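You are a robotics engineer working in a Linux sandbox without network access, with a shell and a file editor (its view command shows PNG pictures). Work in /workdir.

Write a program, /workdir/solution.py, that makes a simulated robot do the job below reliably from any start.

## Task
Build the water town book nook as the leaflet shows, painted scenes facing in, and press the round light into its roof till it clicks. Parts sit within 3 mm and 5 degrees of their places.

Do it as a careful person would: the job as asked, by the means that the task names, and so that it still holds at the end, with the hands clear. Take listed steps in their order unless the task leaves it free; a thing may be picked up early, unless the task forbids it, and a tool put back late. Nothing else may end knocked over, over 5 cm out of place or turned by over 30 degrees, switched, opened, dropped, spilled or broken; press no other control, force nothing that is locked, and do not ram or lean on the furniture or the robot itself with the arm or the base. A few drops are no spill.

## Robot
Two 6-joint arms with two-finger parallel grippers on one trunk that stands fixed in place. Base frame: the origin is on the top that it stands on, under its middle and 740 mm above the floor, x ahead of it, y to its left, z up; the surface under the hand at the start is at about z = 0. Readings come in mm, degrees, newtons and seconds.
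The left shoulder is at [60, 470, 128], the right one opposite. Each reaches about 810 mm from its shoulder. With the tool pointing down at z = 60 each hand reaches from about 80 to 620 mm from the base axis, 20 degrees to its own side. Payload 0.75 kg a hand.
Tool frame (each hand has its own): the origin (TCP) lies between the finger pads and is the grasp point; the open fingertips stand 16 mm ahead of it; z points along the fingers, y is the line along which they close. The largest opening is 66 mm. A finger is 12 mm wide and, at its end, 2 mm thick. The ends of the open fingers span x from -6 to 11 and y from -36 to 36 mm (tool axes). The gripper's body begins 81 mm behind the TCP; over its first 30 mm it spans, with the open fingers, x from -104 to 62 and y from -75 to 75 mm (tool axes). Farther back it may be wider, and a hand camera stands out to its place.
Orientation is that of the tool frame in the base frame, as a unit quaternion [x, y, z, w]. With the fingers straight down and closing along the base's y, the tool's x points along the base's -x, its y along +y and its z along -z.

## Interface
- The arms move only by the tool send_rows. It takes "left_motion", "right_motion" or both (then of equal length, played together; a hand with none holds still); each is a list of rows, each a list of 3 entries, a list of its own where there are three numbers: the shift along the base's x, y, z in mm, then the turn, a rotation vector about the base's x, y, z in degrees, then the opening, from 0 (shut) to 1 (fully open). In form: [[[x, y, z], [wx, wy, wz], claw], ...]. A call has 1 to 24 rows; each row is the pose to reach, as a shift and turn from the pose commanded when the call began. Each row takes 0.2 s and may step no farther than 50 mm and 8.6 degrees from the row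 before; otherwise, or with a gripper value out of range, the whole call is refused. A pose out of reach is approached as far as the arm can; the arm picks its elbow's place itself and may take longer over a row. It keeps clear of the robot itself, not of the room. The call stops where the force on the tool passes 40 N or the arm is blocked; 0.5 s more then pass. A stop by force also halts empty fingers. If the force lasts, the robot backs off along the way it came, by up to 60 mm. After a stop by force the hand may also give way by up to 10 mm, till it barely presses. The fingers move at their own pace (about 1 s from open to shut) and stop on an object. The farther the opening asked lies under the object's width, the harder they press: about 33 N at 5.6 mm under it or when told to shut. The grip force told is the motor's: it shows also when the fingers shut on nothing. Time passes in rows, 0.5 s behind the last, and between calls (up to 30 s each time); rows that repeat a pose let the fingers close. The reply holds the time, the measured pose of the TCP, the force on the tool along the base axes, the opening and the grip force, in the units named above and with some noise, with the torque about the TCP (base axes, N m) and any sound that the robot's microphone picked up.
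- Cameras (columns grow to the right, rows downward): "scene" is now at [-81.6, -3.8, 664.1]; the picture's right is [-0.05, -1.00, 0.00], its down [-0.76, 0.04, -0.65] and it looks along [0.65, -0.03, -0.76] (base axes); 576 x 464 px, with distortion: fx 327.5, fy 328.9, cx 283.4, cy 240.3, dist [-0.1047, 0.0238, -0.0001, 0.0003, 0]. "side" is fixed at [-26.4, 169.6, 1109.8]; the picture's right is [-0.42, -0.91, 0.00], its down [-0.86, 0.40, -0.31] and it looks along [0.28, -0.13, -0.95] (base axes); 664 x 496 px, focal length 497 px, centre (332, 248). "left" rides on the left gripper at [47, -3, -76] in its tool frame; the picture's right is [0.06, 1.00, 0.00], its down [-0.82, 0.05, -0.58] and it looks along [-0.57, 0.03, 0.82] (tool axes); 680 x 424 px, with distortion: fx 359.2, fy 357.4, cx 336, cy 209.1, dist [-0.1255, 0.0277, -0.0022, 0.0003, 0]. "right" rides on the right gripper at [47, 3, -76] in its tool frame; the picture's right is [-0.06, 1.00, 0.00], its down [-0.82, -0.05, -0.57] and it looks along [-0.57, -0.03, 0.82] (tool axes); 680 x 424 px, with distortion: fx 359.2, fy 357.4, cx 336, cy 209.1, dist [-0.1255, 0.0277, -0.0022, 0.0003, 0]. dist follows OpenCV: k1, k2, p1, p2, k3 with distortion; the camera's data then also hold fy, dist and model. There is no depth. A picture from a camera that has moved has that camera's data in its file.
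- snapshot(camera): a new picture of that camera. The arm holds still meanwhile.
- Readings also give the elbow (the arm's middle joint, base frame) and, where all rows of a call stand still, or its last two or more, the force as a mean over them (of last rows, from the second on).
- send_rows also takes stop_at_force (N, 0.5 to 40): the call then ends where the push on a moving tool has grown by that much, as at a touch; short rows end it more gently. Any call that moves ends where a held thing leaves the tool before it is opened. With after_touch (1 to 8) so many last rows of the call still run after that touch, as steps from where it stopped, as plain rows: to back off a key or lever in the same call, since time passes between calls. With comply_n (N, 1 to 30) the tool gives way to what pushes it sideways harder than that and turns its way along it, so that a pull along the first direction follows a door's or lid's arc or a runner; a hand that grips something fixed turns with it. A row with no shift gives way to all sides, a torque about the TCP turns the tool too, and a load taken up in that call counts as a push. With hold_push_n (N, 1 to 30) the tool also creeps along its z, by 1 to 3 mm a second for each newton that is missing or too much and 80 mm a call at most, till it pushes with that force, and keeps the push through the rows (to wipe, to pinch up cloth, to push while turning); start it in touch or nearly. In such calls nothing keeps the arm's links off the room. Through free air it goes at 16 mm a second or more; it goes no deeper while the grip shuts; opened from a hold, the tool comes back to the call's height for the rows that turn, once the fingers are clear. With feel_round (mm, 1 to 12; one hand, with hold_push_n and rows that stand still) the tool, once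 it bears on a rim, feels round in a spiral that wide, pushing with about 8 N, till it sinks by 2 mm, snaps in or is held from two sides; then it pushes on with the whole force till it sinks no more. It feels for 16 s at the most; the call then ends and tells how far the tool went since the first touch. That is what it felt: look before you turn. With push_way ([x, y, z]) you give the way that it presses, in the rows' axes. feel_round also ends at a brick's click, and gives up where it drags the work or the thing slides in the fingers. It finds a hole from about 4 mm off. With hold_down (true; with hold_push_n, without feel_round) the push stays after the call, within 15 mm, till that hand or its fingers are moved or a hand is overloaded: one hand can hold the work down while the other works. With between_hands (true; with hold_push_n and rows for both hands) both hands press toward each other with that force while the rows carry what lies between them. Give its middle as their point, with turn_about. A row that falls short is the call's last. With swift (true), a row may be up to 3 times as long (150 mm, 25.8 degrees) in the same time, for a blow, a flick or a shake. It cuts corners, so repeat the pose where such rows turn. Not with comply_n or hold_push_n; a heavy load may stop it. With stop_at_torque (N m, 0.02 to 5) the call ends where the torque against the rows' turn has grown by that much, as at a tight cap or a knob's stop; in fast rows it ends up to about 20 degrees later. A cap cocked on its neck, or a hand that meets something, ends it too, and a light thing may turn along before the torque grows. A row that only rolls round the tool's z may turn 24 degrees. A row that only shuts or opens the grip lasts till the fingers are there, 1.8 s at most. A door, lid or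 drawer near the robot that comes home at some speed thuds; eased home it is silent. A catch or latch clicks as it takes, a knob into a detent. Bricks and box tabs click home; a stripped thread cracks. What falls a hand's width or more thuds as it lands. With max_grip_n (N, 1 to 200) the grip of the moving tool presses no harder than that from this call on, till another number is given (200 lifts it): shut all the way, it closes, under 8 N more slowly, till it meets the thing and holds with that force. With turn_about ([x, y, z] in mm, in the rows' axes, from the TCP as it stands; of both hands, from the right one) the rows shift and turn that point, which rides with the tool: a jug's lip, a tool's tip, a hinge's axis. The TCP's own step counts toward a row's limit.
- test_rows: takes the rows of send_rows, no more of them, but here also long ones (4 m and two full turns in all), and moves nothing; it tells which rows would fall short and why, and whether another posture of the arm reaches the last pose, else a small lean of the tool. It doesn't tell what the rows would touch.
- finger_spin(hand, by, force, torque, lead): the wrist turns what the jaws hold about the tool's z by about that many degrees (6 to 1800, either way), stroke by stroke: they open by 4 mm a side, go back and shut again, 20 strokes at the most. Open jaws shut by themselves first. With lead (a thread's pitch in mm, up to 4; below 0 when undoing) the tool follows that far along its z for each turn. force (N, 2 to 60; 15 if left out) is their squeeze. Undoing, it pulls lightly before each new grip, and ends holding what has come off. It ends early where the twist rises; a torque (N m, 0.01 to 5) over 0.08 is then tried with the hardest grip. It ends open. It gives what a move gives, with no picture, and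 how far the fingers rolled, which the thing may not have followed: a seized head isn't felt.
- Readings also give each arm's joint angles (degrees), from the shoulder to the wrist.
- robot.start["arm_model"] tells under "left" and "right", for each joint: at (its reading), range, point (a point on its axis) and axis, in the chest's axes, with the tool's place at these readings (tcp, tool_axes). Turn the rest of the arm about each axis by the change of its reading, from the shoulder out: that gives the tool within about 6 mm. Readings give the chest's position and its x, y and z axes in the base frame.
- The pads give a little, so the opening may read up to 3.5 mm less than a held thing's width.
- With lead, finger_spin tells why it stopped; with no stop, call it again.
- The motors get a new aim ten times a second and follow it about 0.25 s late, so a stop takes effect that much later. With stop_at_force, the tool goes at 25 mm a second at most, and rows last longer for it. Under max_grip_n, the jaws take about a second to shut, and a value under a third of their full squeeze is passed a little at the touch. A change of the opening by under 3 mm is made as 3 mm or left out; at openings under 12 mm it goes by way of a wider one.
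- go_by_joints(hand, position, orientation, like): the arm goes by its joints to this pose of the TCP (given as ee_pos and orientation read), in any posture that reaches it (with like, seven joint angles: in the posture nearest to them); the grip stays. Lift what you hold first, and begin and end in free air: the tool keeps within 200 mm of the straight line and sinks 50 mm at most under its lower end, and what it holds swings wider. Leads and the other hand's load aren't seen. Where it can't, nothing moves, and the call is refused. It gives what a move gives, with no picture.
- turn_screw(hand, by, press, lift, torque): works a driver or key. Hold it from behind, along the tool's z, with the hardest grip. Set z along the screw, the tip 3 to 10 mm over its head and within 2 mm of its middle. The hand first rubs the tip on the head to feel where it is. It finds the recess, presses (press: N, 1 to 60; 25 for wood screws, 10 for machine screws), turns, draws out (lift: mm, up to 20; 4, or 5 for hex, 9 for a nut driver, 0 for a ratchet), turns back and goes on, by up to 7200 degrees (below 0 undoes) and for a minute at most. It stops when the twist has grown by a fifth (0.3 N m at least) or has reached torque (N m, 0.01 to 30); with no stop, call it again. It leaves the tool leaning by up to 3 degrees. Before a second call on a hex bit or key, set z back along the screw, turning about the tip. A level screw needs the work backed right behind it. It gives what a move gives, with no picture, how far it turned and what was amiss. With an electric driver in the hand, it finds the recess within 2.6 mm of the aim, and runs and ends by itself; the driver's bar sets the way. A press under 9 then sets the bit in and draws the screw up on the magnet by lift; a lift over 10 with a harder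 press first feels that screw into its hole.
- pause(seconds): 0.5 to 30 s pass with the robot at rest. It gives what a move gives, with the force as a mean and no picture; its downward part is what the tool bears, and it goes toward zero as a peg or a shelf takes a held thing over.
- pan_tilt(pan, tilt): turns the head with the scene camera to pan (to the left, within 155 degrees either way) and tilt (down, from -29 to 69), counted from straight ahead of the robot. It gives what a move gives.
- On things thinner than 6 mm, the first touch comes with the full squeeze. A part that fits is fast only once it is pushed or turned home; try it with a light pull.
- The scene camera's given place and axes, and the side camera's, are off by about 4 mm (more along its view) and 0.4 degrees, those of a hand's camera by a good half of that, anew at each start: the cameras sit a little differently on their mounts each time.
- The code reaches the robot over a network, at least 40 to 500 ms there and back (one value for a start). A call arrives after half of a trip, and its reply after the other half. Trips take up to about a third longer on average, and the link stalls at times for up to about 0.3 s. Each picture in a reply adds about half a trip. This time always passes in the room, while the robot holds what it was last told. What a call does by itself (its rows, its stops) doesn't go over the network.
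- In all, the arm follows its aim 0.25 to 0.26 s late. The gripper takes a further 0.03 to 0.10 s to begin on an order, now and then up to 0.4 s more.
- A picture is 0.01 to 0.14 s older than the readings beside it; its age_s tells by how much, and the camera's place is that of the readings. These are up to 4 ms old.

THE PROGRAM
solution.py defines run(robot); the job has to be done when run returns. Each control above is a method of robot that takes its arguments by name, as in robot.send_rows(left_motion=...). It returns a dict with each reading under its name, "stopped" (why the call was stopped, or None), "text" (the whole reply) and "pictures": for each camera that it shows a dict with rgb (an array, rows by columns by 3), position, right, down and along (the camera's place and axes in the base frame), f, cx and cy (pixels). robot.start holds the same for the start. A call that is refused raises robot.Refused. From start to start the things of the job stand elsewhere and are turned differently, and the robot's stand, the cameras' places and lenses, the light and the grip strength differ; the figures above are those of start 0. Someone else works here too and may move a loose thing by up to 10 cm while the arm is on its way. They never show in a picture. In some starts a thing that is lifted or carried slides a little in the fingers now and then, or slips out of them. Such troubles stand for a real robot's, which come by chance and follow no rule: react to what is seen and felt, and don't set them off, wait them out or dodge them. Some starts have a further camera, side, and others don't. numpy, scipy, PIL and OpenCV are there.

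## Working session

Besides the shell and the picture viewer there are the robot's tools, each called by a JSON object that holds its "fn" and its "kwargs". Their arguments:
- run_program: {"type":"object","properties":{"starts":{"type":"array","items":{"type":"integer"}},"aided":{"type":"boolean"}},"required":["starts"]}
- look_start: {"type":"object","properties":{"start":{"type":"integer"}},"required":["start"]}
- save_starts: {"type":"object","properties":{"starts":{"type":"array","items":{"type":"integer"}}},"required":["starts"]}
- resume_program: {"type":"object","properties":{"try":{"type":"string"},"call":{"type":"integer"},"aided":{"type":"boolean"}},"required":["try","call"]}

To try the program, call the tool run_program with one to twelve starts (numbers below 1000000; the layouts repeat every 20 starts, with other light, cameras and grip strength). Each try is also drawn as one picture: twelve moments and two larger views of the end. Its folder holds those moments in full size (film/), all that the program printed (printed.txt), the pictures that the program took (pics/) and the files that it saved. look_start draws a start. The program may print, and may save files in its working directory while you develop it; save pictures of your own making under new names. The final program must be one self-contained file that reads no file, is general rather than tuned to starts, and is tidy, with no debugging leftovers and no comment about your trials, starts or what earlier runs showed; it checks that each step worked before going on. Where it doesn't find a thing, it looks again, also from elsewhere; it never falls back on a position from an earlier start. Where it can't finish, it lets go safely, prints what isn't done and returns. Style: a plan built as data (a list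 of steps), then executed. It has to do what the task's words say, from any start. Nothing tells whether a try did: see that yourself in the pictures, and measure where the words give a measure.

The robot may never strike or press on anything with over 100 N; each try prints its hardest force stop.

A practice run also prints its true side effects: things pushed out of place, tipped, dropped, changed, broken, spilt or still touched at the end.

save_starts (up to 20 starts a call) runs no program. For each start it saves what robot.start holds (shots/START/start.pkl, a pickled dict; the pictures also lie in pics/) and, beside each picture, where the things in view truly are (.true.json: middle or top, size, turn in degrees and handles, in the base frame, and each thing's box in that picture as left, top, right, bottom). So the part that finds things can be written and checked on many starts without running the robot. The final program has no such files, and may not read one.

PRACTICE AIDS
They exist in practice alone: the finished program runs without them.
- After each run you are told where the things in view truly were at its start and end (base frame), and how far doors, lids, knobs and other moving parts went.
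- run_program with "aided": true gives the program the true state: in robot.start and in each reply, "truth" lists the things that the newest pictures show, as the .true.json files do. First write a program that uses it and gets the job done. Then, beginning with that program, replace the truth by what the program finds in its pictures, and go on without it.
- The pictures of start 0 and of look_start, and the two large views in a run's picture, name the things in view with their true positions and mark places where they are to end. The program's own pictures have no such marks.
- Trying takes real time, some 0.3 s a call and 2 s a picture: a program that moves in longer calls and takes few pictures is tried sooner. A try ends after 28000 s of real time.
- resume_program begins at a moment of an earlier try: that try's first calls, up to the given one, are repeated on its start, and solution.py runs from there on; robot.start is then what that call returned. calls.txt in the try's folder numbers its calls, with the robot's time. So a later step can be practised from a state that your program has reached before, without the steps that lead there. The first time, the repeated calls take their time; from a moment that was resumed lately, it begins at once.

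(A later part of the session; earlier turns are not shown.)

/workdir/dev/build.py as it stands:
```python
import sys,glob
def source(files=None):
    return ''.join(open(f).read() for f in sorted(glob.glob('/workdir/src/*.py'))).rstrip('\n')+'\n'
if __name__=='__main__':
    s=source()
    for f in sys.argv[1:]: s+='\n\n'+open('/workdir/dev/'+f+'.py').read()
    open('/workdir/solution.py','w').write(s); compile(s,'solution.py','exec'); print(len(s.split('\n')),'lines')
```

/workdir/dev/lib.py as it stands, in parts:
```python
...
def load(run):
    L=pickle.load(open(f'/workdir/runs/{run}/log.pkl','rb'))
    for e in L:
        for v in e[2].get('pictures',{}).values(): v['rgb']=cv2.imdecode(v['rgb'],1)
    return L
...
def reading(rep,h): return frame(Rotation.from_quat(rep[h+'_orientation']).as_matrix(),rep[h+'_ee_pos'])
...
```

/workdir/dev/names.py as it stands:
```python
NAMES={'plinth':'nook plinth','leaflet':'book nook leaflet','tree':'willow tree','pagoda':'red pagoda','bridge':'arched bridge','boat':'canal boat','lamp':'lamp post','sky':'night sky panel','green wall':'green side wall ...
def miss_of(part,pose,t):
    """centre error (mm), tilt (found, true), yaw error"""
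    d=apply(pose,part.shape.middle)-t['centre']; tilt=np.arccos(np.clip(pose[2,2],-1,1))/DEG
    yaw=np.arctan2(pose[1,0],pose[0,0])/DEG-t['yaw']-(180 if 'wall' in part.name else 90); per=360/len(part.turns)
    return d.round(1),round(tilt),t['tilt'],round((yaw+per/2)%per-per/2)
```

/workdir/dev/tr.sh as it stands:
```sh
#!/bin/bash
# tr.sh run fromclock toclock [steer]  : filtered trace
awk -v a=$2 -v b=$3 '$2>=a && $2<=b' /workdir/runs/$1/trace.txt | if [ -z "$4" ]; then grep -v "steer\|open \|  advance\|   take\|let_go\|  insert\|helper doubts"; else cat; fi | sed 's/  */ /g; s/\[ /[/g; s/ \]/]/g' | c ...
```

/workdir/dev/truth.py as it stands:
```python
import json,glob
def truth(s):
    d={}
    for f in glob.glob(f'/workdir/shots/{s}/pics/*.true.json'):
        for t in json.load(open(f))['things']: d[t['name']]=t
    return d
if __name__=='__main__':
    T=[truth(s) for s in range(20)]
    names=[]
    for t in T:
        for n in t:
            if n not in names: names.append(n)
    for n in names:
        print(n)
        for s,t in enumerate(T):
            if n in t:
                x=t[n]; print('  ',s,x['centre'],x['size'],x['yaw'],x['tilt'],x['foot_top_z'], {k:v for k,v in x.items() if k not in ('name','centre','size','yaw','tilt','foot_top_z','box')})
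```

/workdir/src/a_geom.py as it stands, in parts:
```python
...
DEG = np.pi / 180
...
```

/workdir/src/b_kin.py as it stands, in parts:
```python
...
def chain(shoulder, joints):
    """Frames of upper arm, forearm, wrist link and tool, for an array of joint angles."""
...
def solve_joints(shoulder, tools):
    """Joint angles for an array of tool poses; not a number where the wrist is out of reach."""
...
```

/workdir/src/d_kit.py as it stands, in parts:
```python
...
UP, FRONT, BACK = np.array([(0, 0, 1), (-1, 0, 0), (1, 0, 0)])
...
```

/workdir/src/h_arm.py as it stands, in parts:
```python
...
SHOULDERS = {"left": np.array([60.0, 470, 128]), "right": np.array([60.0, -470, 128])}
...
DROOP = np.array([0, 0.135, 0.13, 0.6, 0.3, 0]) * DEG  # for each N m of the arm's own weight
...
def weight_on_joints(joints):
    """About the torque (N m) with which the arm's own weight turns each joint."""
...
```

```bash
cd /workdir && cat dev/lib.py dev/g1.py dev/t9.py dev/z.py dev/sheet.py | head -150
```

```text
import sys,pickle,time,glob,json,os; sys.path.insert(0,'/workdir/dev')
import build; exec(build.source())
from truth import truth
from sheet import sheet
np.set_printoptions(suppress=True,linewidth=200,precision=2)
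exec(open('/workdir/dev/names.py').read())
def overlay(view,sights,gamma=.7,z=1):
    p=view.picture; im=np.ascontiguousarray((255*np.clip(p.rgb/255.,0,1)**gamma).astype(np.uint8)[:,:,::-1])
    if z!=1: im=cv2.resize(im,None,fx=z,fy=z,interpolation=cv2.INTER_CUBIC)
    for s in sights:
        e=s.edges(1500)
        if not len(e): continue
        o,st=e.evidence(p,3); good=(st*np.exp(-.5*o**2)).max(1)
        for u,g in zip((e.pixels+.5)*z-.5,good): cv2.circle(im,(int(round(u[0])),int(round(u[1]))),0 if z<3 else 1,(0,255,0) if g>.25 else (255,0,255),-1)
    return im
def closeup(sights,box=360,gamma=.7,pad=12,dots=True):
    p=sights[0].picture; im=np.ascontiguousarray((255*np.clip(p.rgb/255.,0,1)**gamma).astype(np.uint8)[:,:,::-1])
    E=[s.edges(1500) for s in sights]
    px=p.pixels(apply(inv(links_of(sights[0].camera)[0])@links_of(sights[0].links)[0],sights[0].shape.corners)); px=np.clip(px,0,p.size)
    lo,hi=px.min(0)-pad,px.max(0)+pad; z=box/(hi-lo).max(); c=(lo+hi)/2
    f=-1 if links_of(sights[0].camera)[0][2,1]>0 else 1
    M=np.array([[f*z,0,box/2-f*z*c[0]],[0,f*z,box/2-f*z*c[1]]])
    out=cv2.warpAffine(im,M,(box,box),flags=cv2.INTER_CUBIC)
    for e in E:
        if not len(e) or not dots: continue
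        o,s=e.evidence(p,3); good=(s*np.exp(-.5*o**2)).max(1)
        for u,g in zip(e.pixels@M[:,:2].T+M[:,2],good): cv2.circle(out,(int(round(u[0])),int(round(u[1]))),1 if z>2.5 else 0,(0,255,0) if g>.25 else (255,0,255),-1)
    return out
def load(run):
    L=pickle.load(open(f'/workdir/runs/{run}/log.pkl','rb'))
    for e in L:
        for v in e[2].get('pictures',{}).values(): v['rgb']=cv2.imdecode(v['rgb'],1)
    return L
class EndOfLog(BaseException): pass
class Replay:
    replaying=True
    class Refused(Exception): pass
    def __init__(s,run,stop=10**9): s.log=load(run); s.start=s.log[0][2]; s.k=0; s.stop=stop; s.clock=0; s.note={}; s.warned=False
    def __getattr__(s,name):
        def call(**kw):
            s.k+=1
            if s.k>=min(len(s.log),s.stop): raise EndOfLog(f'end {s.k} {name}')
            n,kw0,rep,_=s.log[s.k]
            if n!=name: raise EndOfLog(f'diverged at {s.k}: {name} vs {n}')
            if n=='send_rows' and not s.warned:
                for k in kw0:
                    if k.endswith('motion') and (k not in kw or len(kw[k])!=len(kw0[k]) or np.abs(np.array(kw[k][-1][0])-kw0[k][-1][0]).max()>.5): print('(motion differs at',s.k,')'); s.warned=True
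            if 'refused' in rep: raise s.Refused(rep['refused'])
            s.clock=rep.get('clock',s.clock); return rep
        return call
def reading(rep,h): return frame(Rotation.from_quat(rep[h+'_orientation']).as_matrix(),rep[h+'_ee_pos'])
class Feed:
    """hands out one logged reply"""
    def __init__(s,start): s.start=start
    def snapshot(s,camera): return s.rep
def survey_views(run,learn=True):
    """rebuilds the views of a survey log without moving: (scout, views, truth)"""
    L=load(run); rob=Feed(L[0][2]); s=Scout(rob); V=[]; T={t['name']:t for e in L[::-1] for t in e[2].get('truth',[])}
    for n,kw,rep,_ in L[1:]:
        if 'left_ee_pos' in rep:
            for a in s.arms: a.take_in(rep)
        if n=='snapshot':
            rob.rep=rep; v=s.eyes.take(kw['camera']); V.append(v); v.ok=False
            if v.arm is None:
                m,pose=s.eyes.search(s.plinth,[v]); v.m=m
                if m>.15: s.plinth.pose=shift(*pose[:2,3],PLINTH_TOP)@turn('z',heading(pose)); s.eyes.balance(v)
            elif learn:
                v.prior=v.camera.pose.copy()
                if len(v.arm.calibration.seen)<6 and s.eyes.orient(v): s.eyes.balance(v); v.arm.calibration.learn(v.read,v.camera); v.ok=True
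                else: v.camera.pose=v.prior; v.camera.spread=v.camera.doubt
    return s,V,T

def true_pose(s,part,T):
    """rough true pose in the scout's frame (upright parts only)"""
    t=T[NAMES[part.name]]; off=s.plinth.pose@inv(shift(*T['nook plinth']['centre'][:2],31))
    return off@shift(*t['centre'])@turn('z',t['yaw']+(180 if 'wall' in part.name else 90))@shift(*-part.shape.middle)
def to_truth(s,T): return shift(*T['nook plinth']['centre'][:2],31)@inv(s.plinth.pose)
exec(open('/workdir/dev/lib.py').read())
ORDER=['tree','pagoda','bridge','boat','lamp','sky','green wall','red wall','gate','beam','roof','light']
def world(k,extra=0):
    st=pickle.load(open(f'/workdir/shots/{k}/start.pkl','rb')); s=Scout(Feed(st)); T=truth(k)
    for a in s.arms: a.read=PARKED[a.hand].copy()
    s.plinth.pose=shift(*T['nook plinth']['centre'][:2],31)
    for n,p in s.room.parts.items():
        if n=='plinth' or NAMES[n] not in T: continue
        t=T[NAMES[n]]; R=turn('z',t['yaw']+(180 if 'wall' in n else 90))
        if n=='tree': R=turn('z',t['yaw']-90)@turn('y',91)
        if n=='boat' and t['tilt']>45: R=turn('z',t['yaw']+90+extra)@turn('x',t['tilt'])
        p.pose=shift(*t['centre'])@R@shift(*-p.shape.middle)
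    return s
if __name__=='__main__':
  for k in range(20):
    s=world(k); out=[]; t=time.time()
    for n in ORDER:
        p=s.room.parts[n]
        if p.pose is None: out.append('?'); p.pose=s.plinth.pose@p.place; continue
        goals=[s.plinth.pose@p.place@turn('z',a) for a in p.turns[::max(1,len(p.turns)//8)]]
        C=choices(s.room,p,p.pose,goals,s.arms)
        if C: c=C[0]; out.append('%s%2d/%4.1f'%(c.arm.hand[0],round(np.arccos(-c.tool[2,2])/DEG),c.cost))
        else: out.append('--NONE--')
        p.pose=goals[0]
    print('%2d'%k,' '.join(out),round(time.time()-t))
exec(open('/workdir/dev/t7.py').read().split("if __name__")[0])
tiles=[]
for a in sys.argv[1:]:
    run,name,i=a.split(':'); b,L,view=restore(run,name,0); p=b.room.parts[name.replace('_',' ')]; i=int(i)
    while L[i][0]!='snapshot': i-=1
    v=view(i); im0=overlay(v,[v.sight(p.shape,[p.pose])]); p0=p.pose
    middle=apply(p.pose,p.shape.middle); u=Unknown(shift(*middle),(5,5,2.5),5); S=[v.sight(p.shape,[u,shift(*-middle)@p.pose])]; fit(S,[u],(24,12,5,3))
    print(a,round(S[0].match,2),round(S[0].length),as_six(shift(*-middle)@u.pose)*[1,1,1,57,57,57])
    tiles+=[cv2.resize(x[::-1,::-1],None,fx=.85,fy=.85,interpolation=cv2.INTER_AREA) for x in (overlay(v,S),)]
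sheet(tiles,2,'/workdir/v/a.png')
import sys; sys.path.insert(0,'/workdir/dev')
from lib import *
# z.py run:call:cx:cy:half ...   zoomed crops (raw picture, turned upright)
tiles=[]; C={}
for a in sys.argv[1:]:
    run,i,cx,cy,h=a.split(':'); i,cx,cy,h=int(i),int(cx),int(cy),int(h)
    L=C.setdefault(run,None) or load(run); C[run]=L
    im=list(L[i][2]['pictures'].values())[0]['rgb'][::-1,::-1,::-1]
    im=cv2.copyMakeBorder(im,400,400,400,400,0); c=im[400+cy-h:400+cy+h,400+cx-h:400+cx+h]
    tiles.append(cv2.resize((255*(c/255.)**.7).astype(np.uint8),(640,640),interpolation=cv2.INTER_CUBIC))
sheet(tiles,2,'/workdir/v/a.png')
import sys,pickle,cv2,numpy as np
def snaps(run):
    L=pickle.load(open(f'/workdir/runs/{run}/log.pkl','rb'))
    return [e for e in L if e[0]=='snap']
def sheet(ims,cols,out,labels=None):
    ims=[np.ascontiguousarray(i) for i in ims]
    h=max(i.shape[0] for i in ims); w=max(i.shape[1] for i in ims)
    rows=(len(ims)+cols-1)//cols
    S=np.zeros((rows*h,cols*w,3),np.uint8)
    for k,i in enumerate(ims):
        if labels: cv2.putText(i,str(labels[k]),(4,16),0,0.5,(0,255,255),1)
        S[k//cols*h:k//cols*h+i.shape[0],k%cols*w:k%cols*w+i.shape[1]]=i
    cv2.imwrite(out,S)
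if __name__=='__main__':
    S=snaps(sys.argv[1]); idx=[int(a) for a in sys.argv[3:]]
    sheet([S[i][3]['pictures'][S[i][1]]['rgb'][::-1,::-1,::-1] for i in idx],int(sys.argv[2]),'/workdir/v/a.png',[f'{i} {S[i][2]}' for i in idx])
```

```bash
cd /workdir && dev/tr.sh 009_start19 1290 1345 s | cut -c1-150; echo ......; dev/tr.sh 009_start19 1470 1590 s | cut -c1-150
```

```text
 640 1292.3 helper doubts [1.61 2.01 2.49] 70
 643 1293.4 study o66 [0.83 0.65] tip off [2.2 1.6 26.8] [-0. -0.2 0.1] slip [0.1 0.7 -0.] [0. -0.1 0.] ERR [-0.1 -1.1 0.2] 0 cam [1.4, 0.6]
 644 1295.5 steer r [-2.2 -1.6 -10.8] [0. 0.2 -0.1] -> [-0.5 0.1 6.1] [0.6 -0.3 -0.1] F [7.6 11.2 3.8] 
 645 1296.7 steer r [-0.5 0.1 6.1] [0.6 -0.3 -0.1] -> [1.2 -0.1 0.7] [-0.3 -0.4 0.2] F [6.1 10. 2.6] 
 646 1298.0 steer r [1.2 -0.1 -3.3] [-0.3 -0.4 0.2] -> [0. -0.1 -0.5] [-0.1 0.4 -0.4] F [6. 10.9 3.1] 
 649 1299.1 study o67 [0.83 0.72] tip off [0.2 -0.8 12.4] [0.1 -0.3 0.3] slip [-0.8 -1. 0.6] [0.1 -0.2 -0.1] ERR [-0.7 -0.8 -0.2] 0 cam [1.3, 0.5]
 650 1300.9 steer r [-0.2 0.8 -2.4] [-0.1 0.3 -0.3] -> [1. -0.3 -1.7] [-0.4 0. 0.1] F [3.1 6.3 0.1] 
 651 1302.2 steer r [1. -0.3 -1.7] [-0.4 0. 0.1] -> [-0.3 0.4 -0.5] [-0.3 0.4 -0.2] F [4.7 9.2 3.] 
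 652 1303.4 steer r [-0.3 0.4 -0.5] [-0.3 0.4 -0.2] -> [-0.4 0.6 1.2] [-0.3 0.5 0.1] F [6.7 10.4 4.2] 
 653 1304.7 steer r [-0.4 0.6 1.2] [-0.3 0.5 0.1] -> [0.5 0.5 1.1] [-0.3 0.3 -0.3] F [2.6 3.8 0.1] 
 654 1305.9 steer r [0.5 0.5 -5.9] [-0.3 0.3 -0.3] -> [-0.1 -1.3 -6.4] [-1. 0.6 -0.1] F [4.9 7.9 5.9] 
 655 1307.3 steer r [-0.1 -1.3 -6.4] [-1. 0.6 -0.1] -> [0.2 1.2 -4.7] [-0.4 0.9 -0.1] F [-1.5 -1.3 4.3] 
 656 1308.6 steer r [0.2 1.2 6.3] [-0.4 0.9 -0.1] -> [1. 0.8 6.3] [0.7 -0.3 0.5] F [-5.6 -10.5 -4.1] 
 657 1309.8 steer r [1. 0.8 6.3] [0.7 -0.3 0.5] -> [0.2 -0.8 0.9] [0.6 -0.1 0.2] F [-6.4 -9.3 -4.8] 
 658 1311.1 steer r [0.2 -0.8 -1.1] [0.6 -0.1 0.2] -> [-0.8 -1. 4.4] [0.3 0.3 -0.3] F [6. 11.4 2.7] 
 659 1312.3 steer r [-0.8 -1. 4.4] [0.3 0.3 -0.3] -> [1. 1.6 2.8] [0.7 -0.1 0.2] F [4.5 6.9 0.7] 
 660 1313.5 steer r [1. 1.6 2.8] [0.7 -0.1 0.2] -> [1. -0. 1.2] [0.1 0. 0.1] F [0.9 1.9 -3.2] 
 661 1314.8 steer r [1. -0. 1.2] [0.1 0. 0.1] -> [-1.7 -1. -1.5] [-0.4 0.7 -0.2] F [4.4 8.3 0.7] 
 664 1315.9 study o68 [0.83 0.73] tip off [1. -0.9 13.7] [-0.8 -0.2 0.3] slip [-0.3 -1.1 0.4] [-0.5 -0.9 -0.2] ERR [-0.9 -0.6 0.2] 0 cam [1.8, 0.7]
 665 1317.7 steer r [-1. 0.9 -3.7] [0.8 0.2 -0.3] -> [-0.9 -2. -1.9] [-0.3 0.3 0.3] F [6. 10.5 3.7] 
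 666 1319.0 steer r [-0.9 -2. -1.9] [-0.3 0.3 0.3] -> [-0.1 -0.6 -1.2] [-0.2 0.3 0.1] F [5.3 9. 1.6] 
 667 1320.2 steer r [-0.1 -0.6 -1.2] [-0.2 0.3 0.1] -> [0.2 -0. -0.] [0.1 0.2 0.] F [4.8 9.9 3.1] 
 668 1321.5 steer r [0.2 -0. -7.] [0.1 0.2 0.] -> [0.3 0.5 -6.2] [-0.6 0.7 -0.1] F [4.4 8.7 7.4] 
 669 1322.7 steer r [0.3 0.5 -6.2] [-0.6 0.7 -0.1] -> [0.5 0.8 -4.3] [-0.3 0.4 -0.1] F [-3.6 -5.6 3.9] 
 670 1324.0 steer r [0.5 0.8 6.7] [-0.3 0.4 -0.1] -> [1.5 0.3 6.3] [0.8 -0.6 0.1] F [-5.6 -10.5 -5.] 
 671 1325.4 steer r [1.5 0.3 6.3] [0.8 -0.6 0.1] -> [-1.4 0.4 4.1] [0.8 0.1 0.3] F [-1.6 -2.7 -3.5] 
 672 1326.6 steer r [-1.4 0.4 4.1] [0.8 0.1 0.3] -> [0.3 -2. 1.2] [-0.2 -0.1 -0.1] F [1.4 2.3 -2.9] 
 673 1327.9 steer r [0.3 -2. 1.2] [-0.2 -0.1 -0.1] -> [-0.3 -0. -0.6] [0.1 0.2 -0.1] F [2.3 3.9 -1.8] 
 674 1329.1 steer r [-0.3 -0. -2.6] [0.1 0.2 -0.1] -> [-0.1 0.6 0.7] [0.3 0.1 0.2] F [5.9 11.3 3.3] 
 677 1330.3 study o69 [0.84 0.7] tip off [-0.3 -2. 11.5] [-1.6 -0.1 -0.1] slip [-0.4 -1.6 0.4] [-1. -0.8 -0.3] ERR [-0.7 -0.7 0.1] -0 cam [1.7, 0.6]
 678 1332.1 steer r [0.3 2. -1.5] [1.6 0.1 0.1] -> [-0.5 0.2 -0.5] [0.2 0.7 0.2] F [6.2 10.7 2.] 
 679 1333.3 steer r [-0.5 0.2 -0.5] [0.2 0.7 0.2] -> [1.6 0. 0.4] [0.1 0.2 0.2] F [2.7 5.4 -0.7] 
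 680 1334.6 steer r [1.6 0. 0.4] [0.1 0.2 0.2] -> [-0.9 0.2 0.2] [-0. 1. -0.] F [6.3 10. 3.3] 
 681 1335.8 steer r [-0.9 0.2 0.2] [-0. 1. -0.] -> [0.8 0.1 0.7] [-0. 0.5 0.1] F [5.4 8.5 2.1] 
 682 1337.1 steer r [0.8 0.1 -6.3] [-0. 0.5 0.1] -> [0.3 -0.3 -5.3] [-0.4 0.8 0.2] F [3.9 8.4 5.1] 
 683 1338.3 steer r [0.3 -0.3 -5.3] [-0.4 0.8 0.2] -> [0.1 -0.7 -4.1] [-0.3 1. 0.1] F [1.1 5.5 9.3] 
 684 1339.7 steer r [0.1 -0.7 6.9] [-0.3 1. 0.1] -> [-1.1 2.8 3.7] [0.8 -0.5 0.1] F [-5.2 -10.1 -4.7] 
 685 1341.2 steer r [-1.1 2.8 3.7] [0.8 -0.5 0.1] -> [-0.3 0.8 0.3] [0.2 -0.6 0.2] F [-5.4 -8.5 -4.6] 
 685 1341.2 TROUBLE in insert the roof does not go in
 685 1341.2 recover
 687 1344.5 advance
 687 1344.5 insert
......
 795 1471.0 steer r [0.3 -2.8 4.7] [-0.3 -0.8 0.3] -> [-1.1 1.8 2.] [0.5 -0.1 -0.1] F [1.6 3.9 -2.2] 
 796 1472.2 steer r [-1.1 1.8 2.] [0.5 -0.1 -0.1] -> [0.7 0.7 1.3] [0.1 -0.6 -0.] F [0.6 1.6 -3.4] 
 797 1473.4 steer r [0.7 0.7 -0.7] [0.1 -0.6 -0.] -> [-0.9 -1.7 -5.3] [-1. 0.1 -0.1] F [5.4 8.8 2.3] 
 798 1474.7 steer r [-0.9 -1.7 -5.3] [-1. 0.1 -0.1] -> [0.2 1.3 -0.3] [-0.1 -0.2 -0.] F [3.7 7.7 0.7] 
 799 1475.9 steer r [0.2 1.3 -0.3] [-0.1 -0.2 -0.] -> [-0.1 0.9 2.5] [-0.2 -0.2 -0.1] F [4.8 10. 2.7] 
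 800 1477.2 steer r [-0.1 0.9 2.5] [-0.2 -0.2 -0.1] -> [0.1 1.3 2.5] [-0. -0.3 -0.] F [3.5 4.8 -0.3] 
 803 1478.3 study o80 [0.82 0.84] tip off [0.6 -1.4 9.5] [0.6 -0.4 -0.2] slip [-0.7 -0.4 0.7] [0. 0.7 0.2] ERR [-0.6 -0.3 -0.] -0 cam [0.9, 0.6]
 804 1480.1 steer r [-0.6 1.4 0.5] [-0.6 0.4 0.2] -> [1. -1. -5.2] [-0.9 -0.1 -0.2] F [-6. -8.6 -5.6] 
 805 1481.4 steer r [1. -1. -5.2] [-0.9 -0.1 -0.2] -> [-0.9 0.9 -0.6] [0.2 0. 0.] F [-6. -9.9 -4.4] 
 806 1482.6 steer r [-0.9 0.9 -0.6] [0.2 0. 0.] -> [-0.5 -1.6 -0.9] [-0.5 -0.2 0.1] F [-3.5 -3.7 -2.7] 
 807 1483.8 steer r [-0.5 -1.6 -0.9] [-0.5 -0.2 0.1] -> [0.7 0.7 -0.3] [0.1 -0.5 0.1] F [-3.6 -6.2 -2.6] 
 808 1485.3 steer r [0.7 0.7 -7.3] [0.1 -0.5 0.1] -> [-0.5 0.4 3.9] [0.4 -0.3 -0.2] F [0.4 1.8 0.7] 
 809 1486.5 steer r [-0.5 0.4 3.9] [0.4 -0.3 -0.2] -> [1.1 0. 4.] [0.2 -0.7 -0.3] F [5.5 7.6 0.3] 
 810 1487.8 steer r [1.1 0. 1.] [0.2 -0.7 -0.3] -> [0.3 0.5 -0.1] [0.1 -0.5 -0.2] F [4.4 6.7 0.7] 
 811 1489.8 bear 8 moved [-0.3 -0.2 -1.5] [-0.7 0.1 1.4] [-0.1 0.1 -0.] F [2.5 2.6 5.9] w 49.4 
 812 1491.9 bear 16 moved [-0.2 0. -0.3] [-0.3 -0.3 0.3] [-0.3 0.3 -0.1] F [2.4 4.3 15.] w 49.4 
 813 1493.9 bear 24 moved [-0.4 -1.3 -0.1] [-1. 0.8 -0.1] [-0.2 -0.1 -0.2] F [0.2 1.1 19.] w 49.4 
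 814 1495.9 bear 0 moved [1.3 0.5 0.6] [1.3 0.1 -0.4] [-0.2 0.3 -0.1] F [-0.1 -0.1 -2.4] w 49.4 
 814 1495.9 let_go
 815 1497.4 open r 56 -> 56.4
 819 1501.1 study o81 [0.82 0.82] tip off [0.6 -1.4 -1.7] [0.1 -0.1 0.1] slip [-0.5 -1.2 -0.6] [-0.6 -0.4 -0.3] ERR [-0.5 -1.2 -0.2] 0 cam [1.1, 0.6]
 819 1501.1 CHECK roof True [-0.6 1.4 -1.7] [-0.1 0.1 0.1]
 819 1501.1 advance
 819 1501.1 take
 822 1516.5 move light left cost 3.3 lean 30 final
 825 1523.9 locate o82 None 0.94 [-0.5 -0.4 1.4] [-0.6 0. 0.3]
 828 1527.0 locate o83 None 0.97 [-0. 0.1 -0.] [-0.1 0. 0.]
 829 1529.3 steer l [1.3 0.4 -14.7] [-0.1 0.1 0.1] -> [0.4 0.6 0.9] [-0. 0.1 0.2] F [1. 0.1 3.7] 
 830 1530.9 steer l [0.5 1. -7.1] [-0. 0.1 0.2] -> [-0.4 -0.2 -0.2] [-0. 0.1 0.] F [0.6 -0.4 3.4] 
 831 1532.5 open l 0 -> 38.4
 833 1536.0 insert
 836 1549.3 helper doubts [0.44 0.48 0.5] 70
 839 1550.5 study o84 [0.84 0.85] tip off [-1.4 -0.6 31.4] [0.1 -0.8 0.5] slip [-0.1 -0.6 0.3] [-0.5 -0.1 -0.3] ERR [-0.1 -0.9 -0.] -33 cam [1.3, 1.5]
 840 1552.5 steer l [1.4 0.6 -9.4] [-0.1 0.8 -0.5] -> [1.4 0.3 -1.5] [-1.3 0.3 -0.2] F [-3.9 7.6 -2.9] 
 841 1553.8 steer l [1.4 0.3 -1.5] [-1.3 0.3 -0.2] -> [-0.1 -0.3 -0.2] [-1.5 0.5 -0.6] F [-3.7 9.2 -4.] 
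 842 1555.0 steer l [-0.1 -0.3 -4.2] [-1.5 0.5 -0.6] -> [0.7 0.3 0.5] [-1.9 -0.1 -1.2] F [-3.3 10.4 -4.8] 
 843 1556.2 steer l [0.7 0.3 0.5] [-1.9 -0.1 -1.2] -> [-0.6 -0.1 0.5] [-2.2 0.4 -0.5] F [-1.6 3.7 -0.4] 
 846 1557.4 study o85 [0.81 0.87] tip off [0.5 0.1 17.6] [2.2 -0.4 0.7] slip [-0.7 0.1 -1.] [0.1 0. -0.1] ERR [-0. -0.7 -0.8] -33 cam [1.2, 1.5]
 847 1559.2 steer l [-0.5 -0.1 -1.6] [-2.2 0.4 -0.7] -> [-0.9 0.2 7.4] [-1.1 0.8 -0.9] F [6. -12.6 3.7] 
 848 1560.6 steer l [-0.9 0.2 7.4] [-1.1 0.8 -0.9] -> [0.8 0.1 0.8] [-0.4 1.2 -0.1] F [4. -11.6 2.4] 
 849 1561.8 steer l [0.8 0.1 0.8] [-0.4 1.2 -0.1] -> [0.5 -0.4 0.3] [-0.2 1.2 -0.5] F [2.8 -9. 1.2] 
 850 1563.1 steer l [0.5 -0.4 0.3] [-0.2 1.2 -0.5] -> [0.5 -0.4 0.] [-0.2 1.2 -0.5] F [2.8 -7.2 0.] 
 851 1564.3 steer l [0.5 -0.4 -7.] [-0.2 1.2 -0.5] -> [0.1 0.8 -5.3] [0.1 1.3 -0.6] F [3.4 -9.5 3.9] 
 852 1565.6 steer l [0.1 0.8 -5.3] [0.1 1.3 -0.6] -> [-0.1 0.7 2.] [-0.1 1.2 -0.5] F [5. -10.7 3.4] 
 853 1566.8 steer l [-0.1 0.7 -7.] [-0.1 1.2 -0.5] -> [0. 0.7 -1.9] [0.1 1.5 -0.3] F [3.4 -10.6 4.7] 
 854 1568.0 steer l [0. 0.7 -1.9] [0.1 1.5 -0.3] -> [-0.7 -0.6 -2.1] [-0.1 1.6 -0.6] F [3.7 -11.5 4.6] 
 855 1570.1 bear 8 moved [-0.8 1.8 -0.7] [1.8 0.7 -0.2] [-0.1 0.3 -0.2] F [2.5 -2.7 9.3] w 38.5 
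 855 1572.1 REPLY send_rows {'heard': 'snap'}
 856 1572.1 bear 16 moved [-1.9 1.3 -0.7] [2. -0.3 -0.4] [0.1 0.6 -0.5] F [0.8 -1.1 14.2] w 38.5 
 857 1574.2 bear 24 moved [-0.5 2.2 0.1] [1.4 1.2 -0.9] [-0.1 0.4 -0.3] F [3. -6.9 24.1] w 38.6 
 858 1576.2 bear 0 moved [0.3 0.3 0.4] [-0.1 0.5 -0.4] [0.1 -0.1 -0.1] F [1. -3.5 1.5] w 38.6 
 858 1576.2 let_go
 859 1577.7 open l 46 -> 45.7
 863 1581.4 study o86 [0.94 0.85] tip off [0.2 -0.1 0.7] [-0.2 -0.7 1.5] slip [2.7 5.1 -0.8] [0.7 -0.4 -0.] ERR [-0.1 0.5 -0.1] -32 cam [1.2, 1.4]
 863 1581.4 CHECK light True [-0.1 0.2 0.7] [0.6 0.4 1.5]
```

```bash
cd /workdir && cat dev/j3.py && cat > dev/j5.py <<'E'
exec(open('/workdir/dev/lib.py').read())
run,h,a,b=sys.argv[1],sys.argv[2],int(sys.argv[3]),int(sys.argv[4])
L=pickle.load(open(f'/workdir/runs/{run}/log.pkl','rb')); last=None
for i in range(a,b):
    n,kw,rep,aims=L[i]
    if h+'_ee_pos' not in rep: continue
    q=solve_joints(SHOULDERS[h],reading(rep,h)); aim=solve_joints(SHOULDERS[h],L[i+1][3][h])
    e=aim-q+DROOP*weight_on_joints(q)
    if last is not None: print(i,n[:4],' | '.join('%5.2f %5.2f %5.2f'%tuple(np.array([aim[j]-last[1][j],q[j]-last[0][j],e[j]])/DEG) for j in (0,1,2,3,4)))
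    last=q,aim
print(q/DEG)
E
export OMP_NUM_THREADS=1; python dev/j5.py 009_start19 right 639 686
```

```text
import sys; sys.path.insert(0,'/workdir/dev')
from lib import *
im=np.full((4*250,6*220,3),255,np.uint8); r=0
for run in sys.argv[1:]:
    O=pickle.load(open(f'/workdir/runs/{run}/out.pkl','rb')); n=len(O)//2
    for P in (O[:n],O[n:]):
        sw=[o for o in P if o[0] in('sweep','creep')]; A=np.array([o[1] for o in sw])/DEG; R=np.array([o[2] for o in sw])/DEG; c=(A.max(0)+A.min(0))/2; R0=(R.max(0)+R.min(0))/2
        for j in range(6):
            sc=100/(2.6*FRICTION[j]/DEG); pts=np.c_[110+220*j+sc*(A[:,j]-c[j]),125+250*r-sc*(R[:,j]-R0[j])].astype(np.int32)
            cv2.polylines(im,[pts],False,(200,0,0)); [cv2.circle(im,tuple(map(int,p)),2,(0,0,255) if o[0]=='creep' else (0,0,0),-1) for p,o in zip(pts,sw)]
            cv2.putText(im,'q%d F=%.2f'%(j+1,FRICTION[j]/DEG),(220*j+5,250*r+15),0,.45,0); cv2.rectangle(im,(220*j,250*r),(220*j+220,250*r+250),0)
        r+=1; print(run,'q',R0.round())
        for h in (2,1,3):
            D=[o for o in P if o[0]=='dither%d'%h]; E=np.array([o[2]-o[1] for o in D])/DEG; af=[o for o in P if o[0]=='after%d'%h][0]
            tips=[apply(chain(np.zeros(3),o[2])[3],(0,0,150))-apply(chain(np.zeros(3),o[1])[3],(0,0,150)) for o in D]
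            print('  hold',h,'mean',E.mean(0),'sd',E.std(0),'creep',(af[2]-D[-1][2])/DEG,'tip sd',np.std(tips,0))
cv2.imwrite('/workdir/v/a.png',im)
640 paus  0.00  0.00  0.21 |  0.00  0.00  0.15 |  0.00  0.00  0.30 |  0.00  0.00 -0.03 |  0.00  0.00 -0.48
643 send  0.00  0.03  0.18 | -1.80 -0.50 -1.16 |  4.53  3.99  0.85 |  0.49  0.10  0.36 | -2.70 -2.75 -0.43
644 send  0.00 -0.06  0.24 | -0.68 -0.76 -1.09 | -0.00  0.21  0.64 |  0.12  0.53 -0.05 | -0.11 -0.19 -0.35
645 send  0.09  0.21  0.12 |  0.00 -0.19 -0.90 |  0.67  0.92  0.39 | -0.68 -0.72  0.00 | -0.68 -0.96 -0.08
646 paus  0.00  0.01  0.11 |  0.00 -0.01 -0.88 |  0.00  0.02  0.37 |  0.00 -0.00  0.01 |  0.00 -0.01 -0.07
649 send  0.00  0.01  0.10 |  0.00  0.01 -0.89 |  0.47  0.11  0.74 |  0.35  0.36 -0.01 | -0.53 -0.19 -0.41
650 send  0.00  0.02  0.08 | -0.00 -0.12 -0.78 |  0.35  0.44  0.64 | -0.45 -0.38 -0.07 | -0.33 -0.41 -0.33
651 send  0.00  0.02  0.05 |  0.00 -0.13 -0.65 |  0.11  0.54  0.20 |  0.31 -0.12  0.36 | -0.11 -0.47  0.03
652 send  0.00 -0.03  0.08 | -0.08 -0.04 -0.69 |  0.00  0.03  0.17 |  0.17  0.28  0.24 | -0.06  0.07 -0.09
653 send  0.00  0.02  0.06 |  0.00 -0.26 -0.43 |  1.15  0.41  0.92 | -0.26  0.03 -0.05 | -1.14 -0.87 -0.36
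654 send  0.00  0.15 -0.09 |  1.37 -0.18  1.11 | -0.00  0.59  0.33 | -0.13 -0.57  0.39 |  0.61  0.03  0.22
655 send  0.00 -0.10  0.01 |  1.15  1.56  0.72 | -3.76 -2.67 -0.76 |  0.35  0.44  0.30 |  2.70  2.65  0.26
656 send  0.00  0.05 -0.04 |  0.00  0.36  0.36 | -1.16 -1.59 -0.34 | -0.30 -0.07  0.06 |  0.68  0.98 -0.03
657 send  0.00 -0.02 -0.02 | -1.45 -0.53 -0.57 |  2.18  1.98 -0.13 | -0.13 -0.15  0.08 | -1.47 -1.95  0.45
658 send  0.00  0.01 -0.02 | -0.50 -0.14 -0.93 |  0.00 -0.17  0.04 |  0.27  0.07  0.29 |  0.38  0.89 -0.06
659 send  0.00 -0.02  0.00 | -0.27 -0.19 -1.01 |  0.00  0.06 -0.02 |  0.00  0.22  0.06 | -0.67 -0.44 -0.28
660 send  0.00 -0.06  0.06 | -0.11 -0.24 -0.88 |  0.00 -0.03  0.01 | -0.41 -0.32 -0.03 | -0.13 -0.55  0.15
661 paus  0.00  0.05  0.02 |  0.00  0.05 -0.93 |  0.00 -0.07  0.08 |  0.00 -0.07  0.05 |  0.00  0.44 -0.29
664 send  0.00 -0.02  0.04 | -0.62 -0.40 -1.14 |  1.73  1.06  0.75 |  0.53  0.39  0.18 | -1.67 -1.62 -0.34
665 send  0.00  0.03  0.01 | -0.18 -0.34 -0.99 |  0.60  0.67  0.68 |  0.00 -0.06  0.24 | -0.00 -0.24 -0.09
666 send  0.00 -0.01  0.02 | -0.00  0.12 -1.11 |  0.22  0.00  0.90 |  0.00  0.02  0.22 | -0.04  0.18 -0.32
667 send  0.00  0.03 -0.01 | -0.15 -1.02 -0.25 |  1.58  1.87  0.61 | -0.00 -0.12  0.34 | -1.41 -1.73  0.01
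668 send  0.00 -0.04  0.03 |  1.38  0.26  0.88 | -0.00 -0.09  0.70 |  0.02  0.10  0.26 |  0.00  0.23 -0.22
669 send  0.00 -0.04  0.07 |  0.84  1.45  0.29 | -3.31 -2.56 -0.07 |  0.01  0.38 -0.12 |  2.47  2.55 -0.31
670 send  0.00  0.01  0.06 | -1.12  0.08 -0.91 | -0.40 -0.46 -0.00 | -0.50 -0.68  0.07 | -0.00  0.09 -0.40
671 send  0.00 -0.03  0.09 | -0.49 -0.38 -1.02 | -0.00  0.09 -0.09 |  0.57  0.73 -0.10 | -0.20 -0.48 -0.12
672 send  0.00  0.02  0.07 | -0.16 -0.20 -0.98 | -0.00 -0.01 -0.08 | -0.51 -0.40 -0.20 |  0.51  0.31  0.08
673 send  0.00  0.02  0.05 | -0.11  0.01 -1.09 |  1.31  0.60  0.63 |  0.26 -0.09  0.16 | -0.71 -0.34 -0.29
674 paus  0.00  0.00  0.04 |  0.00 -0.03 -1.06 |  0.00  0.03  0.60 |  0.00 -0.00  0.16 |  0.00  0.00 -0.29
677 send  0.00 -0.02  0.06 | -0.94 -1.01 -1.00 |  1.90  1.95  0.56 |  0.19  0.08  0.27 | -2.31 -2.40 -0.19
678 send  0.00 -0.01  0.07 | -0.00 -0.08 -0.92 |  0.08  0.23  0.40 |  0.15  0.49 -0.08 | -0.05 -0.00 -0.24
679 send  0.00 -0.00  0.08 | -0.00 -0.28 -0.65 |  0.00  0.51 -0.11 | -0.53 -0.57 -0.03 | -0.20 -0.79  0.35
680 send  0.00 -0.01  0.09 |  0.00  0.04 -0.69 |  0.00 -0.03 -0.07 |  0.46  0.41  0.02 |  0.25  0.22  0.38
681 send  0.00  0.03  0.07 |  0.00 -0.27 -0.42 |  1.23  0.69  0.47 | -0.34 -0.12 -0.20 | -1.35 -0.81 -0.15
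682 send  0.00  0.12 -0.05 |  1.17  0.03  0.72 |  0.15  0.20  0.42 | -0.07 -0.26 -0.01 |  0.00 -0.29  0.14
683 send -0.87 -0.72 -0.20 |  0.69  1.09  0.33 | -3.19 -2.58 -0.19 |  1.09  0.93  0.14 |  2.73  3.11 -0.25
684 send  0.00  0.01 -0.21 | -0.00  0.02  0.32 | -0.68 -0.65 -0.23 |  0.54  0.38  0.30 |  0.09  0.22 -0.37
685 send  0.00 -0.00 -0.20 |  0.00  0.04  0.28 | -0.00 -0.08 -0.15 |  0.00  0.00  0.30 |  0.00  0.04 -0.41
[  60.7    22.24   61.09   -3.33   86.79 -146.94]
```

```bash
cd /workdir && cat > dev/j6.py <<'E'
exec(open('/workdir/dev/lib.py').read())
run,h,a,b=sys.argv[1],sys.argv[2],int(sys.argv[3]),int(sys.argv[4])
L=pickle.load(open(f'/workdir/runs/{run}/log.pkl','rb')); last=None
def torques(q,rep,h):
    upper, fore, link, tool = chain(SHOULDERS[h], q)[:, :3]
    axes = np.array([UP, upper[:, 1], fore[:, 1], fore[:, 2], link[:, 1], tool[:, 2]])
    pivots = np.array([upper, upper, fore, link, link, link])[..., 3]
    return -(np.cross(axes, tool[:,3] - pivots)@rep[h+'_wrist_force']/1000+axes@rep[h+'_torque'])
if __name__=='__main__':
 for i in range(a,b):
    n,kw,rep,aims=L[i]
    if h+'_ee_pos' not in rep: continue
    q=solve_joints(SHOULDERS[h],reading(rep,h)); aim=solve_joints(SHOULDERS[h],L[i+1][3][h])
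    e=aim-q+DROOP*weight_on_joints(q); t=torques(q,rep,h)
    if last is not None: print(i,n[:4],' | '.join('%5.2f %5.2f %5.2f %5.2f'%(*np.array([aim[j]-last[1][j],q[j]-last[0][j],e[j]])/DEG,t[j]) for j in (0,1,2,4)))
    last=q,aim
 print(q/DEG)
E
export OMP_NUM_THREADS=1; python dev/j6.py 009_start19 right 639 686;  python - <<'E'
import pickle
L=pickle.load(open('/workdir/runs/009_start19/log.pkl','rb'))
print(L[679][1]); print(L[679][2]['text'][:900])
E
```

```text
640 paus  0.00  0.00  0.21  0.03 |  0.00  0.00  0.15 -1.56 |  0.00  0.00  0.30 -2.76 |  0.00  0.00 -0.48 -1.77
643 send  0.00  0.03  0.18  0.33 | -1.80 -0.50 -1.16  0.56 |  4.53  3.99  0.85  3.25 | -2.70 -2.75 -0.43  2.64
644 send  0.00 -0.06  0.24  0.06 | -0.68 -0.76 -1.09  0.10 | -0.00  0.21  0.64  2.61 | -0.11 -0.19 -0.35  2.31
645 send  0.09  0.21  0.12 -0.06 |  0.00 -0.19 -0.90  0.29 |  0.67  0.92  0.39  2.90 | -0.68 -0.96 -0.08  2.43
646 paus  0.00  0.01  0.11 -0.16 |  0.00 -0.01 -0.88 -0.04 |  0.00  0.02  0.37  2.68 |  0.00 -0.01 -0.07  2.42
649 send  0.00  0.01  0.10 -0.33 |  0.00  0.01 -0.89 -0.54 |  0.47  0.11  0.74  1.22 | -0.53 -0.19 -0.41  1.45
650 send  0.00  0.02  0.08 -0.24 | -0.00 -0.12 -0.78  0.48 |  0.35  0.44  0.64  2.57 | -0.33 -0.41 -0.33  2.03
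651 send  0.00  0.02  0.05  0.15 |  0.00 -0.13 -0.65  0.78 |  0.11  0.54  0.20  3.19 | -0.11 -0.47  0.03  2.35
652 send  0.00 -0.03  0.08  0.17 | -0.08 -0.04 -0.69 -0.29 |  0.00  0.03  0.17  0.85 | -0.06  0.07 -0.09  0.97
653 send  0.00  0.02  0.06  0.04 |  0.00 -0.26 -0.43  1.82 |  1.15  0.41  0.92  3.18 | -1.14 -0.87 -0.36  1.72
654 send  0.00  0.15 -0.09 -0.43 |  1.37 -0.18  1.11  2.20 | -0.00  0.59  0.33  1.00 |  0.61  0.03  0.22 -0.32
655 send  0.00 -0.10  0.01  0.18 |  1.15  1.56  0.72 -0.90 | -3.76 -2.67 -0.76 -3.15 |  2.70  2.65  0.26 -2.35
656 send  0.00  0.05 -0.04 -0.32 |  0.00  0.36  0.36 -1.24 | -1.16 -1.59 -0.34 -3.19 |  0.68  0.98 -0.03 -2.24
657 send  0.00 -0.02 -0.02 -0.23 | -1.45 -0.53 -0.57  0.08 |  2.18  1.98 -0.13  2.84 | -1.47 -1.95  0.45  2.47
658 send  0.00  0.01 -0.02  0.12 | -0.50 -0.14 -0.93 -0.50 |  0.00 -0.17  0.04  1.44 |  0.38  0.89 -0.06  1.53
659 send  0.00 -0.02  0.00 -0.06 | -0.27 -0.19 -1.01 -1.83 |  0.00  0.06 -0.02 -0.75 | -0.67 -0.44 -0.28  0.28
660 send  0.00 -0.06  0.06 -0.26 | -0.11 -0.24 -0.88 -0.64 |  0.00 -0.03  0.01  1.61 | -0.13 -0.55  0.15  1.77
661 paus  0.00  0.05  0.02 -0.16 |  0.00  0.05 -0.93 -1.80 |  0.00 -0.07  0.08 -1.60 |  0.00  0.44 -0.29 -0.43
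664 send  0.00 -0.02  0.04 -0.17 | -0.62 -0.40 -1.14  0.62 |  1.73  1.06  0.75  3.06 | -1.67 -1.62 -0.34  2.38
665 send  0.00  0.03  0.01  0.09 | -0.18 -0.34 -0.99 -0.08 |  0.60  0.67  0.68  2.31 | -0.00 -0.24 -0.09  2.17
666 send  0.00 -0.01  0.02 -0.38 | -0.00  0.12 -1.11  0.62 |  0.22  0.00  0.90  2.89 | -0.04  0.18 -0.32  2.32
667 send  0.00  0.03 -0.01 -0.31 | -0.15 -1.02 -0.25  2.56 |  1.58  1.87  0.61  3.84 | -1.41 -1.73  0.01  1.91
668 send  0.00 -0.04  0.03 -0.19 |  1.38  0.26  0.88  2.39 | -0.00 -0.09  0.70  0.03 |  0.00  0.23 -0.22 -1.30
669 send  0.00 -0.04  0.07  0.21 |  0.84  1.45  0.29 -1.39 | -3.31 -2.56 -0.07 -3.52 |  2.47  2.55 -0.31 -2.42
670 send  0.00  0.01  0.06 -0.09 | -1.12  0.08 -0.91 -1.57 | -0.40 -0.46 -0.00 -1.75 | -0.00  0.09 -0.40 -0.81
671 send  0.00 -0.03  0.09  0.13 | -0.49 -0.38 -1.02 -1.75 | -0.00  0.09 -0.09 -0.57 | -0.20 -0.48 -0.12  0.38
672 send  0.00  0.02  0.07  0.03 | -0.16 -0.20 -0.98 -1.25 | -0.00 -0.01 -0.08  0.21 |  0.51  0.31  0.08  0.91
673 send  0.00  0.02  0.05 -0.39 | -0.11  0.01 -1.09  0.41 |  1.31  0.60  0.63  3.08 | -0.71 -0.34 -0.29  2.54
674 paus  0.00  0.00  0.04 -0.47 |  0.00 -0.03 -1.06  0.43 |  0.00  0.03  0.60  2.99 |  0.00  0.00 -0.29  2.44
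677 send  0.00 -0.02  0.06 -0.01 | -0.94 -1.01 -1.00 -0.28 |  1.90  1.95  0.56  2.56 | -2.31 -2.40 -0.19  2.33
678 send  0.00 -0.01  0.07 -0.20 | -0.00 -0.08 -0.92 -0.81 |  0.08  0.23  0.40  0.86 | -0.05 -0.00 -0.24  1.24
679 send  0.00 -0.00  0.08  0.25 | -0.00 -0.28 -0.65  0.50 |  0.00  0.51 -0.11  2.99 | -0.20 -0.79  0.35  2.32
680 send  0.00 -0.01  0.09  0.09 |  0.00  0.04 -0.69  0.18 |  0.00 -0.03 -0.07  2.42 |  0.25  0.22  0.38  2.08
681 send  0.00  0.03  0.07 -0.54 |  0.00 -0.27 -0.42  1.59 |  1.23  0.69  0.47  3.14 | -1.35 -0.81 -0.15  1.86
682 send  0.00  0.12 -0.05 -0.80 |  1.17  0.03  0.72  3.83 |  0.15  0.20  0.42  3.68 |  0.00 -0.29  0.14  1.03
683 send -0.87 -0.72 -0.20  0.38 |  0.69  1.09  0.33 -1.25 | -3.19 -2.58 -0.19 -3.35 |  2.73  3.11 -0.25 -2.31
684 send  0.00  0.01 -0.21 -0.11 | -0.00  0.02  0.32 -1.26 | -0.68 -0.65 -0.23 -3.05 |  0.09  0.22 -0.37 -2.04
685 send  0.00 -0.00 -0.20  0.06 |  0.00  0.04  0.28 -1.30 | -0.00 -0.08 -0.15 -3.01 |  0.00  0.04 -0.41 -1.99
[  60.7    22.24   61.09   -3.33   86.79 -146.94]
{'right_motion': [[[1.9170294818569573, -0.30811797971021804, 0.29322959234298196], [-0.18885852717976845, -0.6535965439704623, 0.5479069030726534], 0.0], [[1.9170294818569005, -0.30811797971024646, 0.29322959234298196], [-0.18885852717976906, -0.6535965439704611, 0.5479069030726534], 0.0], [[1.9170294818569005, -0.30811797971024646, 0.29322959234298196], [-0.18885852717976906, -0.6535965439704611, 0.5479069030726534], 0.0]]}
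clock: 1334.6
left_ee_pos: [279.6, 124.1, 258.5]
left_orientation: [0.26, 0.835, -0.483, -0.03]
left_wrist_force: [-1.0, 1.0, 0.9]
left_mean force: [-0.58, 0.48, 0.39]
left_torque: [0.04, 0.03, -0.02]
left_gripper_width: 65.6
left_grip_force: 0.1
left_joint angles: [33.8, -2.9, 0.0, 105.6, 60.1, 72.4, -18.0]
left_elbow: [97.2, 445.1, 431.0]
right_ee_pos: [315.0, -38.2, 217.2]
right_orientation: [0.966, 0.239, 0.094, -0.042]
right_wrist_force: [6.3, 10.0, 3.3]
right_mean force: [5.74, 10.81, 3.2]
right_torque: [-0.06, 0.11, -0.08]
right_gripper_width: 49.2
right_grip_force: 31.9
right_joint angles: [61.3, 21.4, 0.0, 63.5, -4.7, 84.3, -146.6]
right_elbow: [139.1, -325.2, 385.9]
right joints allow a turn about the tool's z of: [320.0, -20.0]
chest position: [0.0, -0.1, 128.0]
chest axes: [[1.0, 0.0, 0.0], [0.0, 1.0, 0.0], [0.0, 0.0, 1.0]]
head pan, tilt: [-0.1, 51.9]
```

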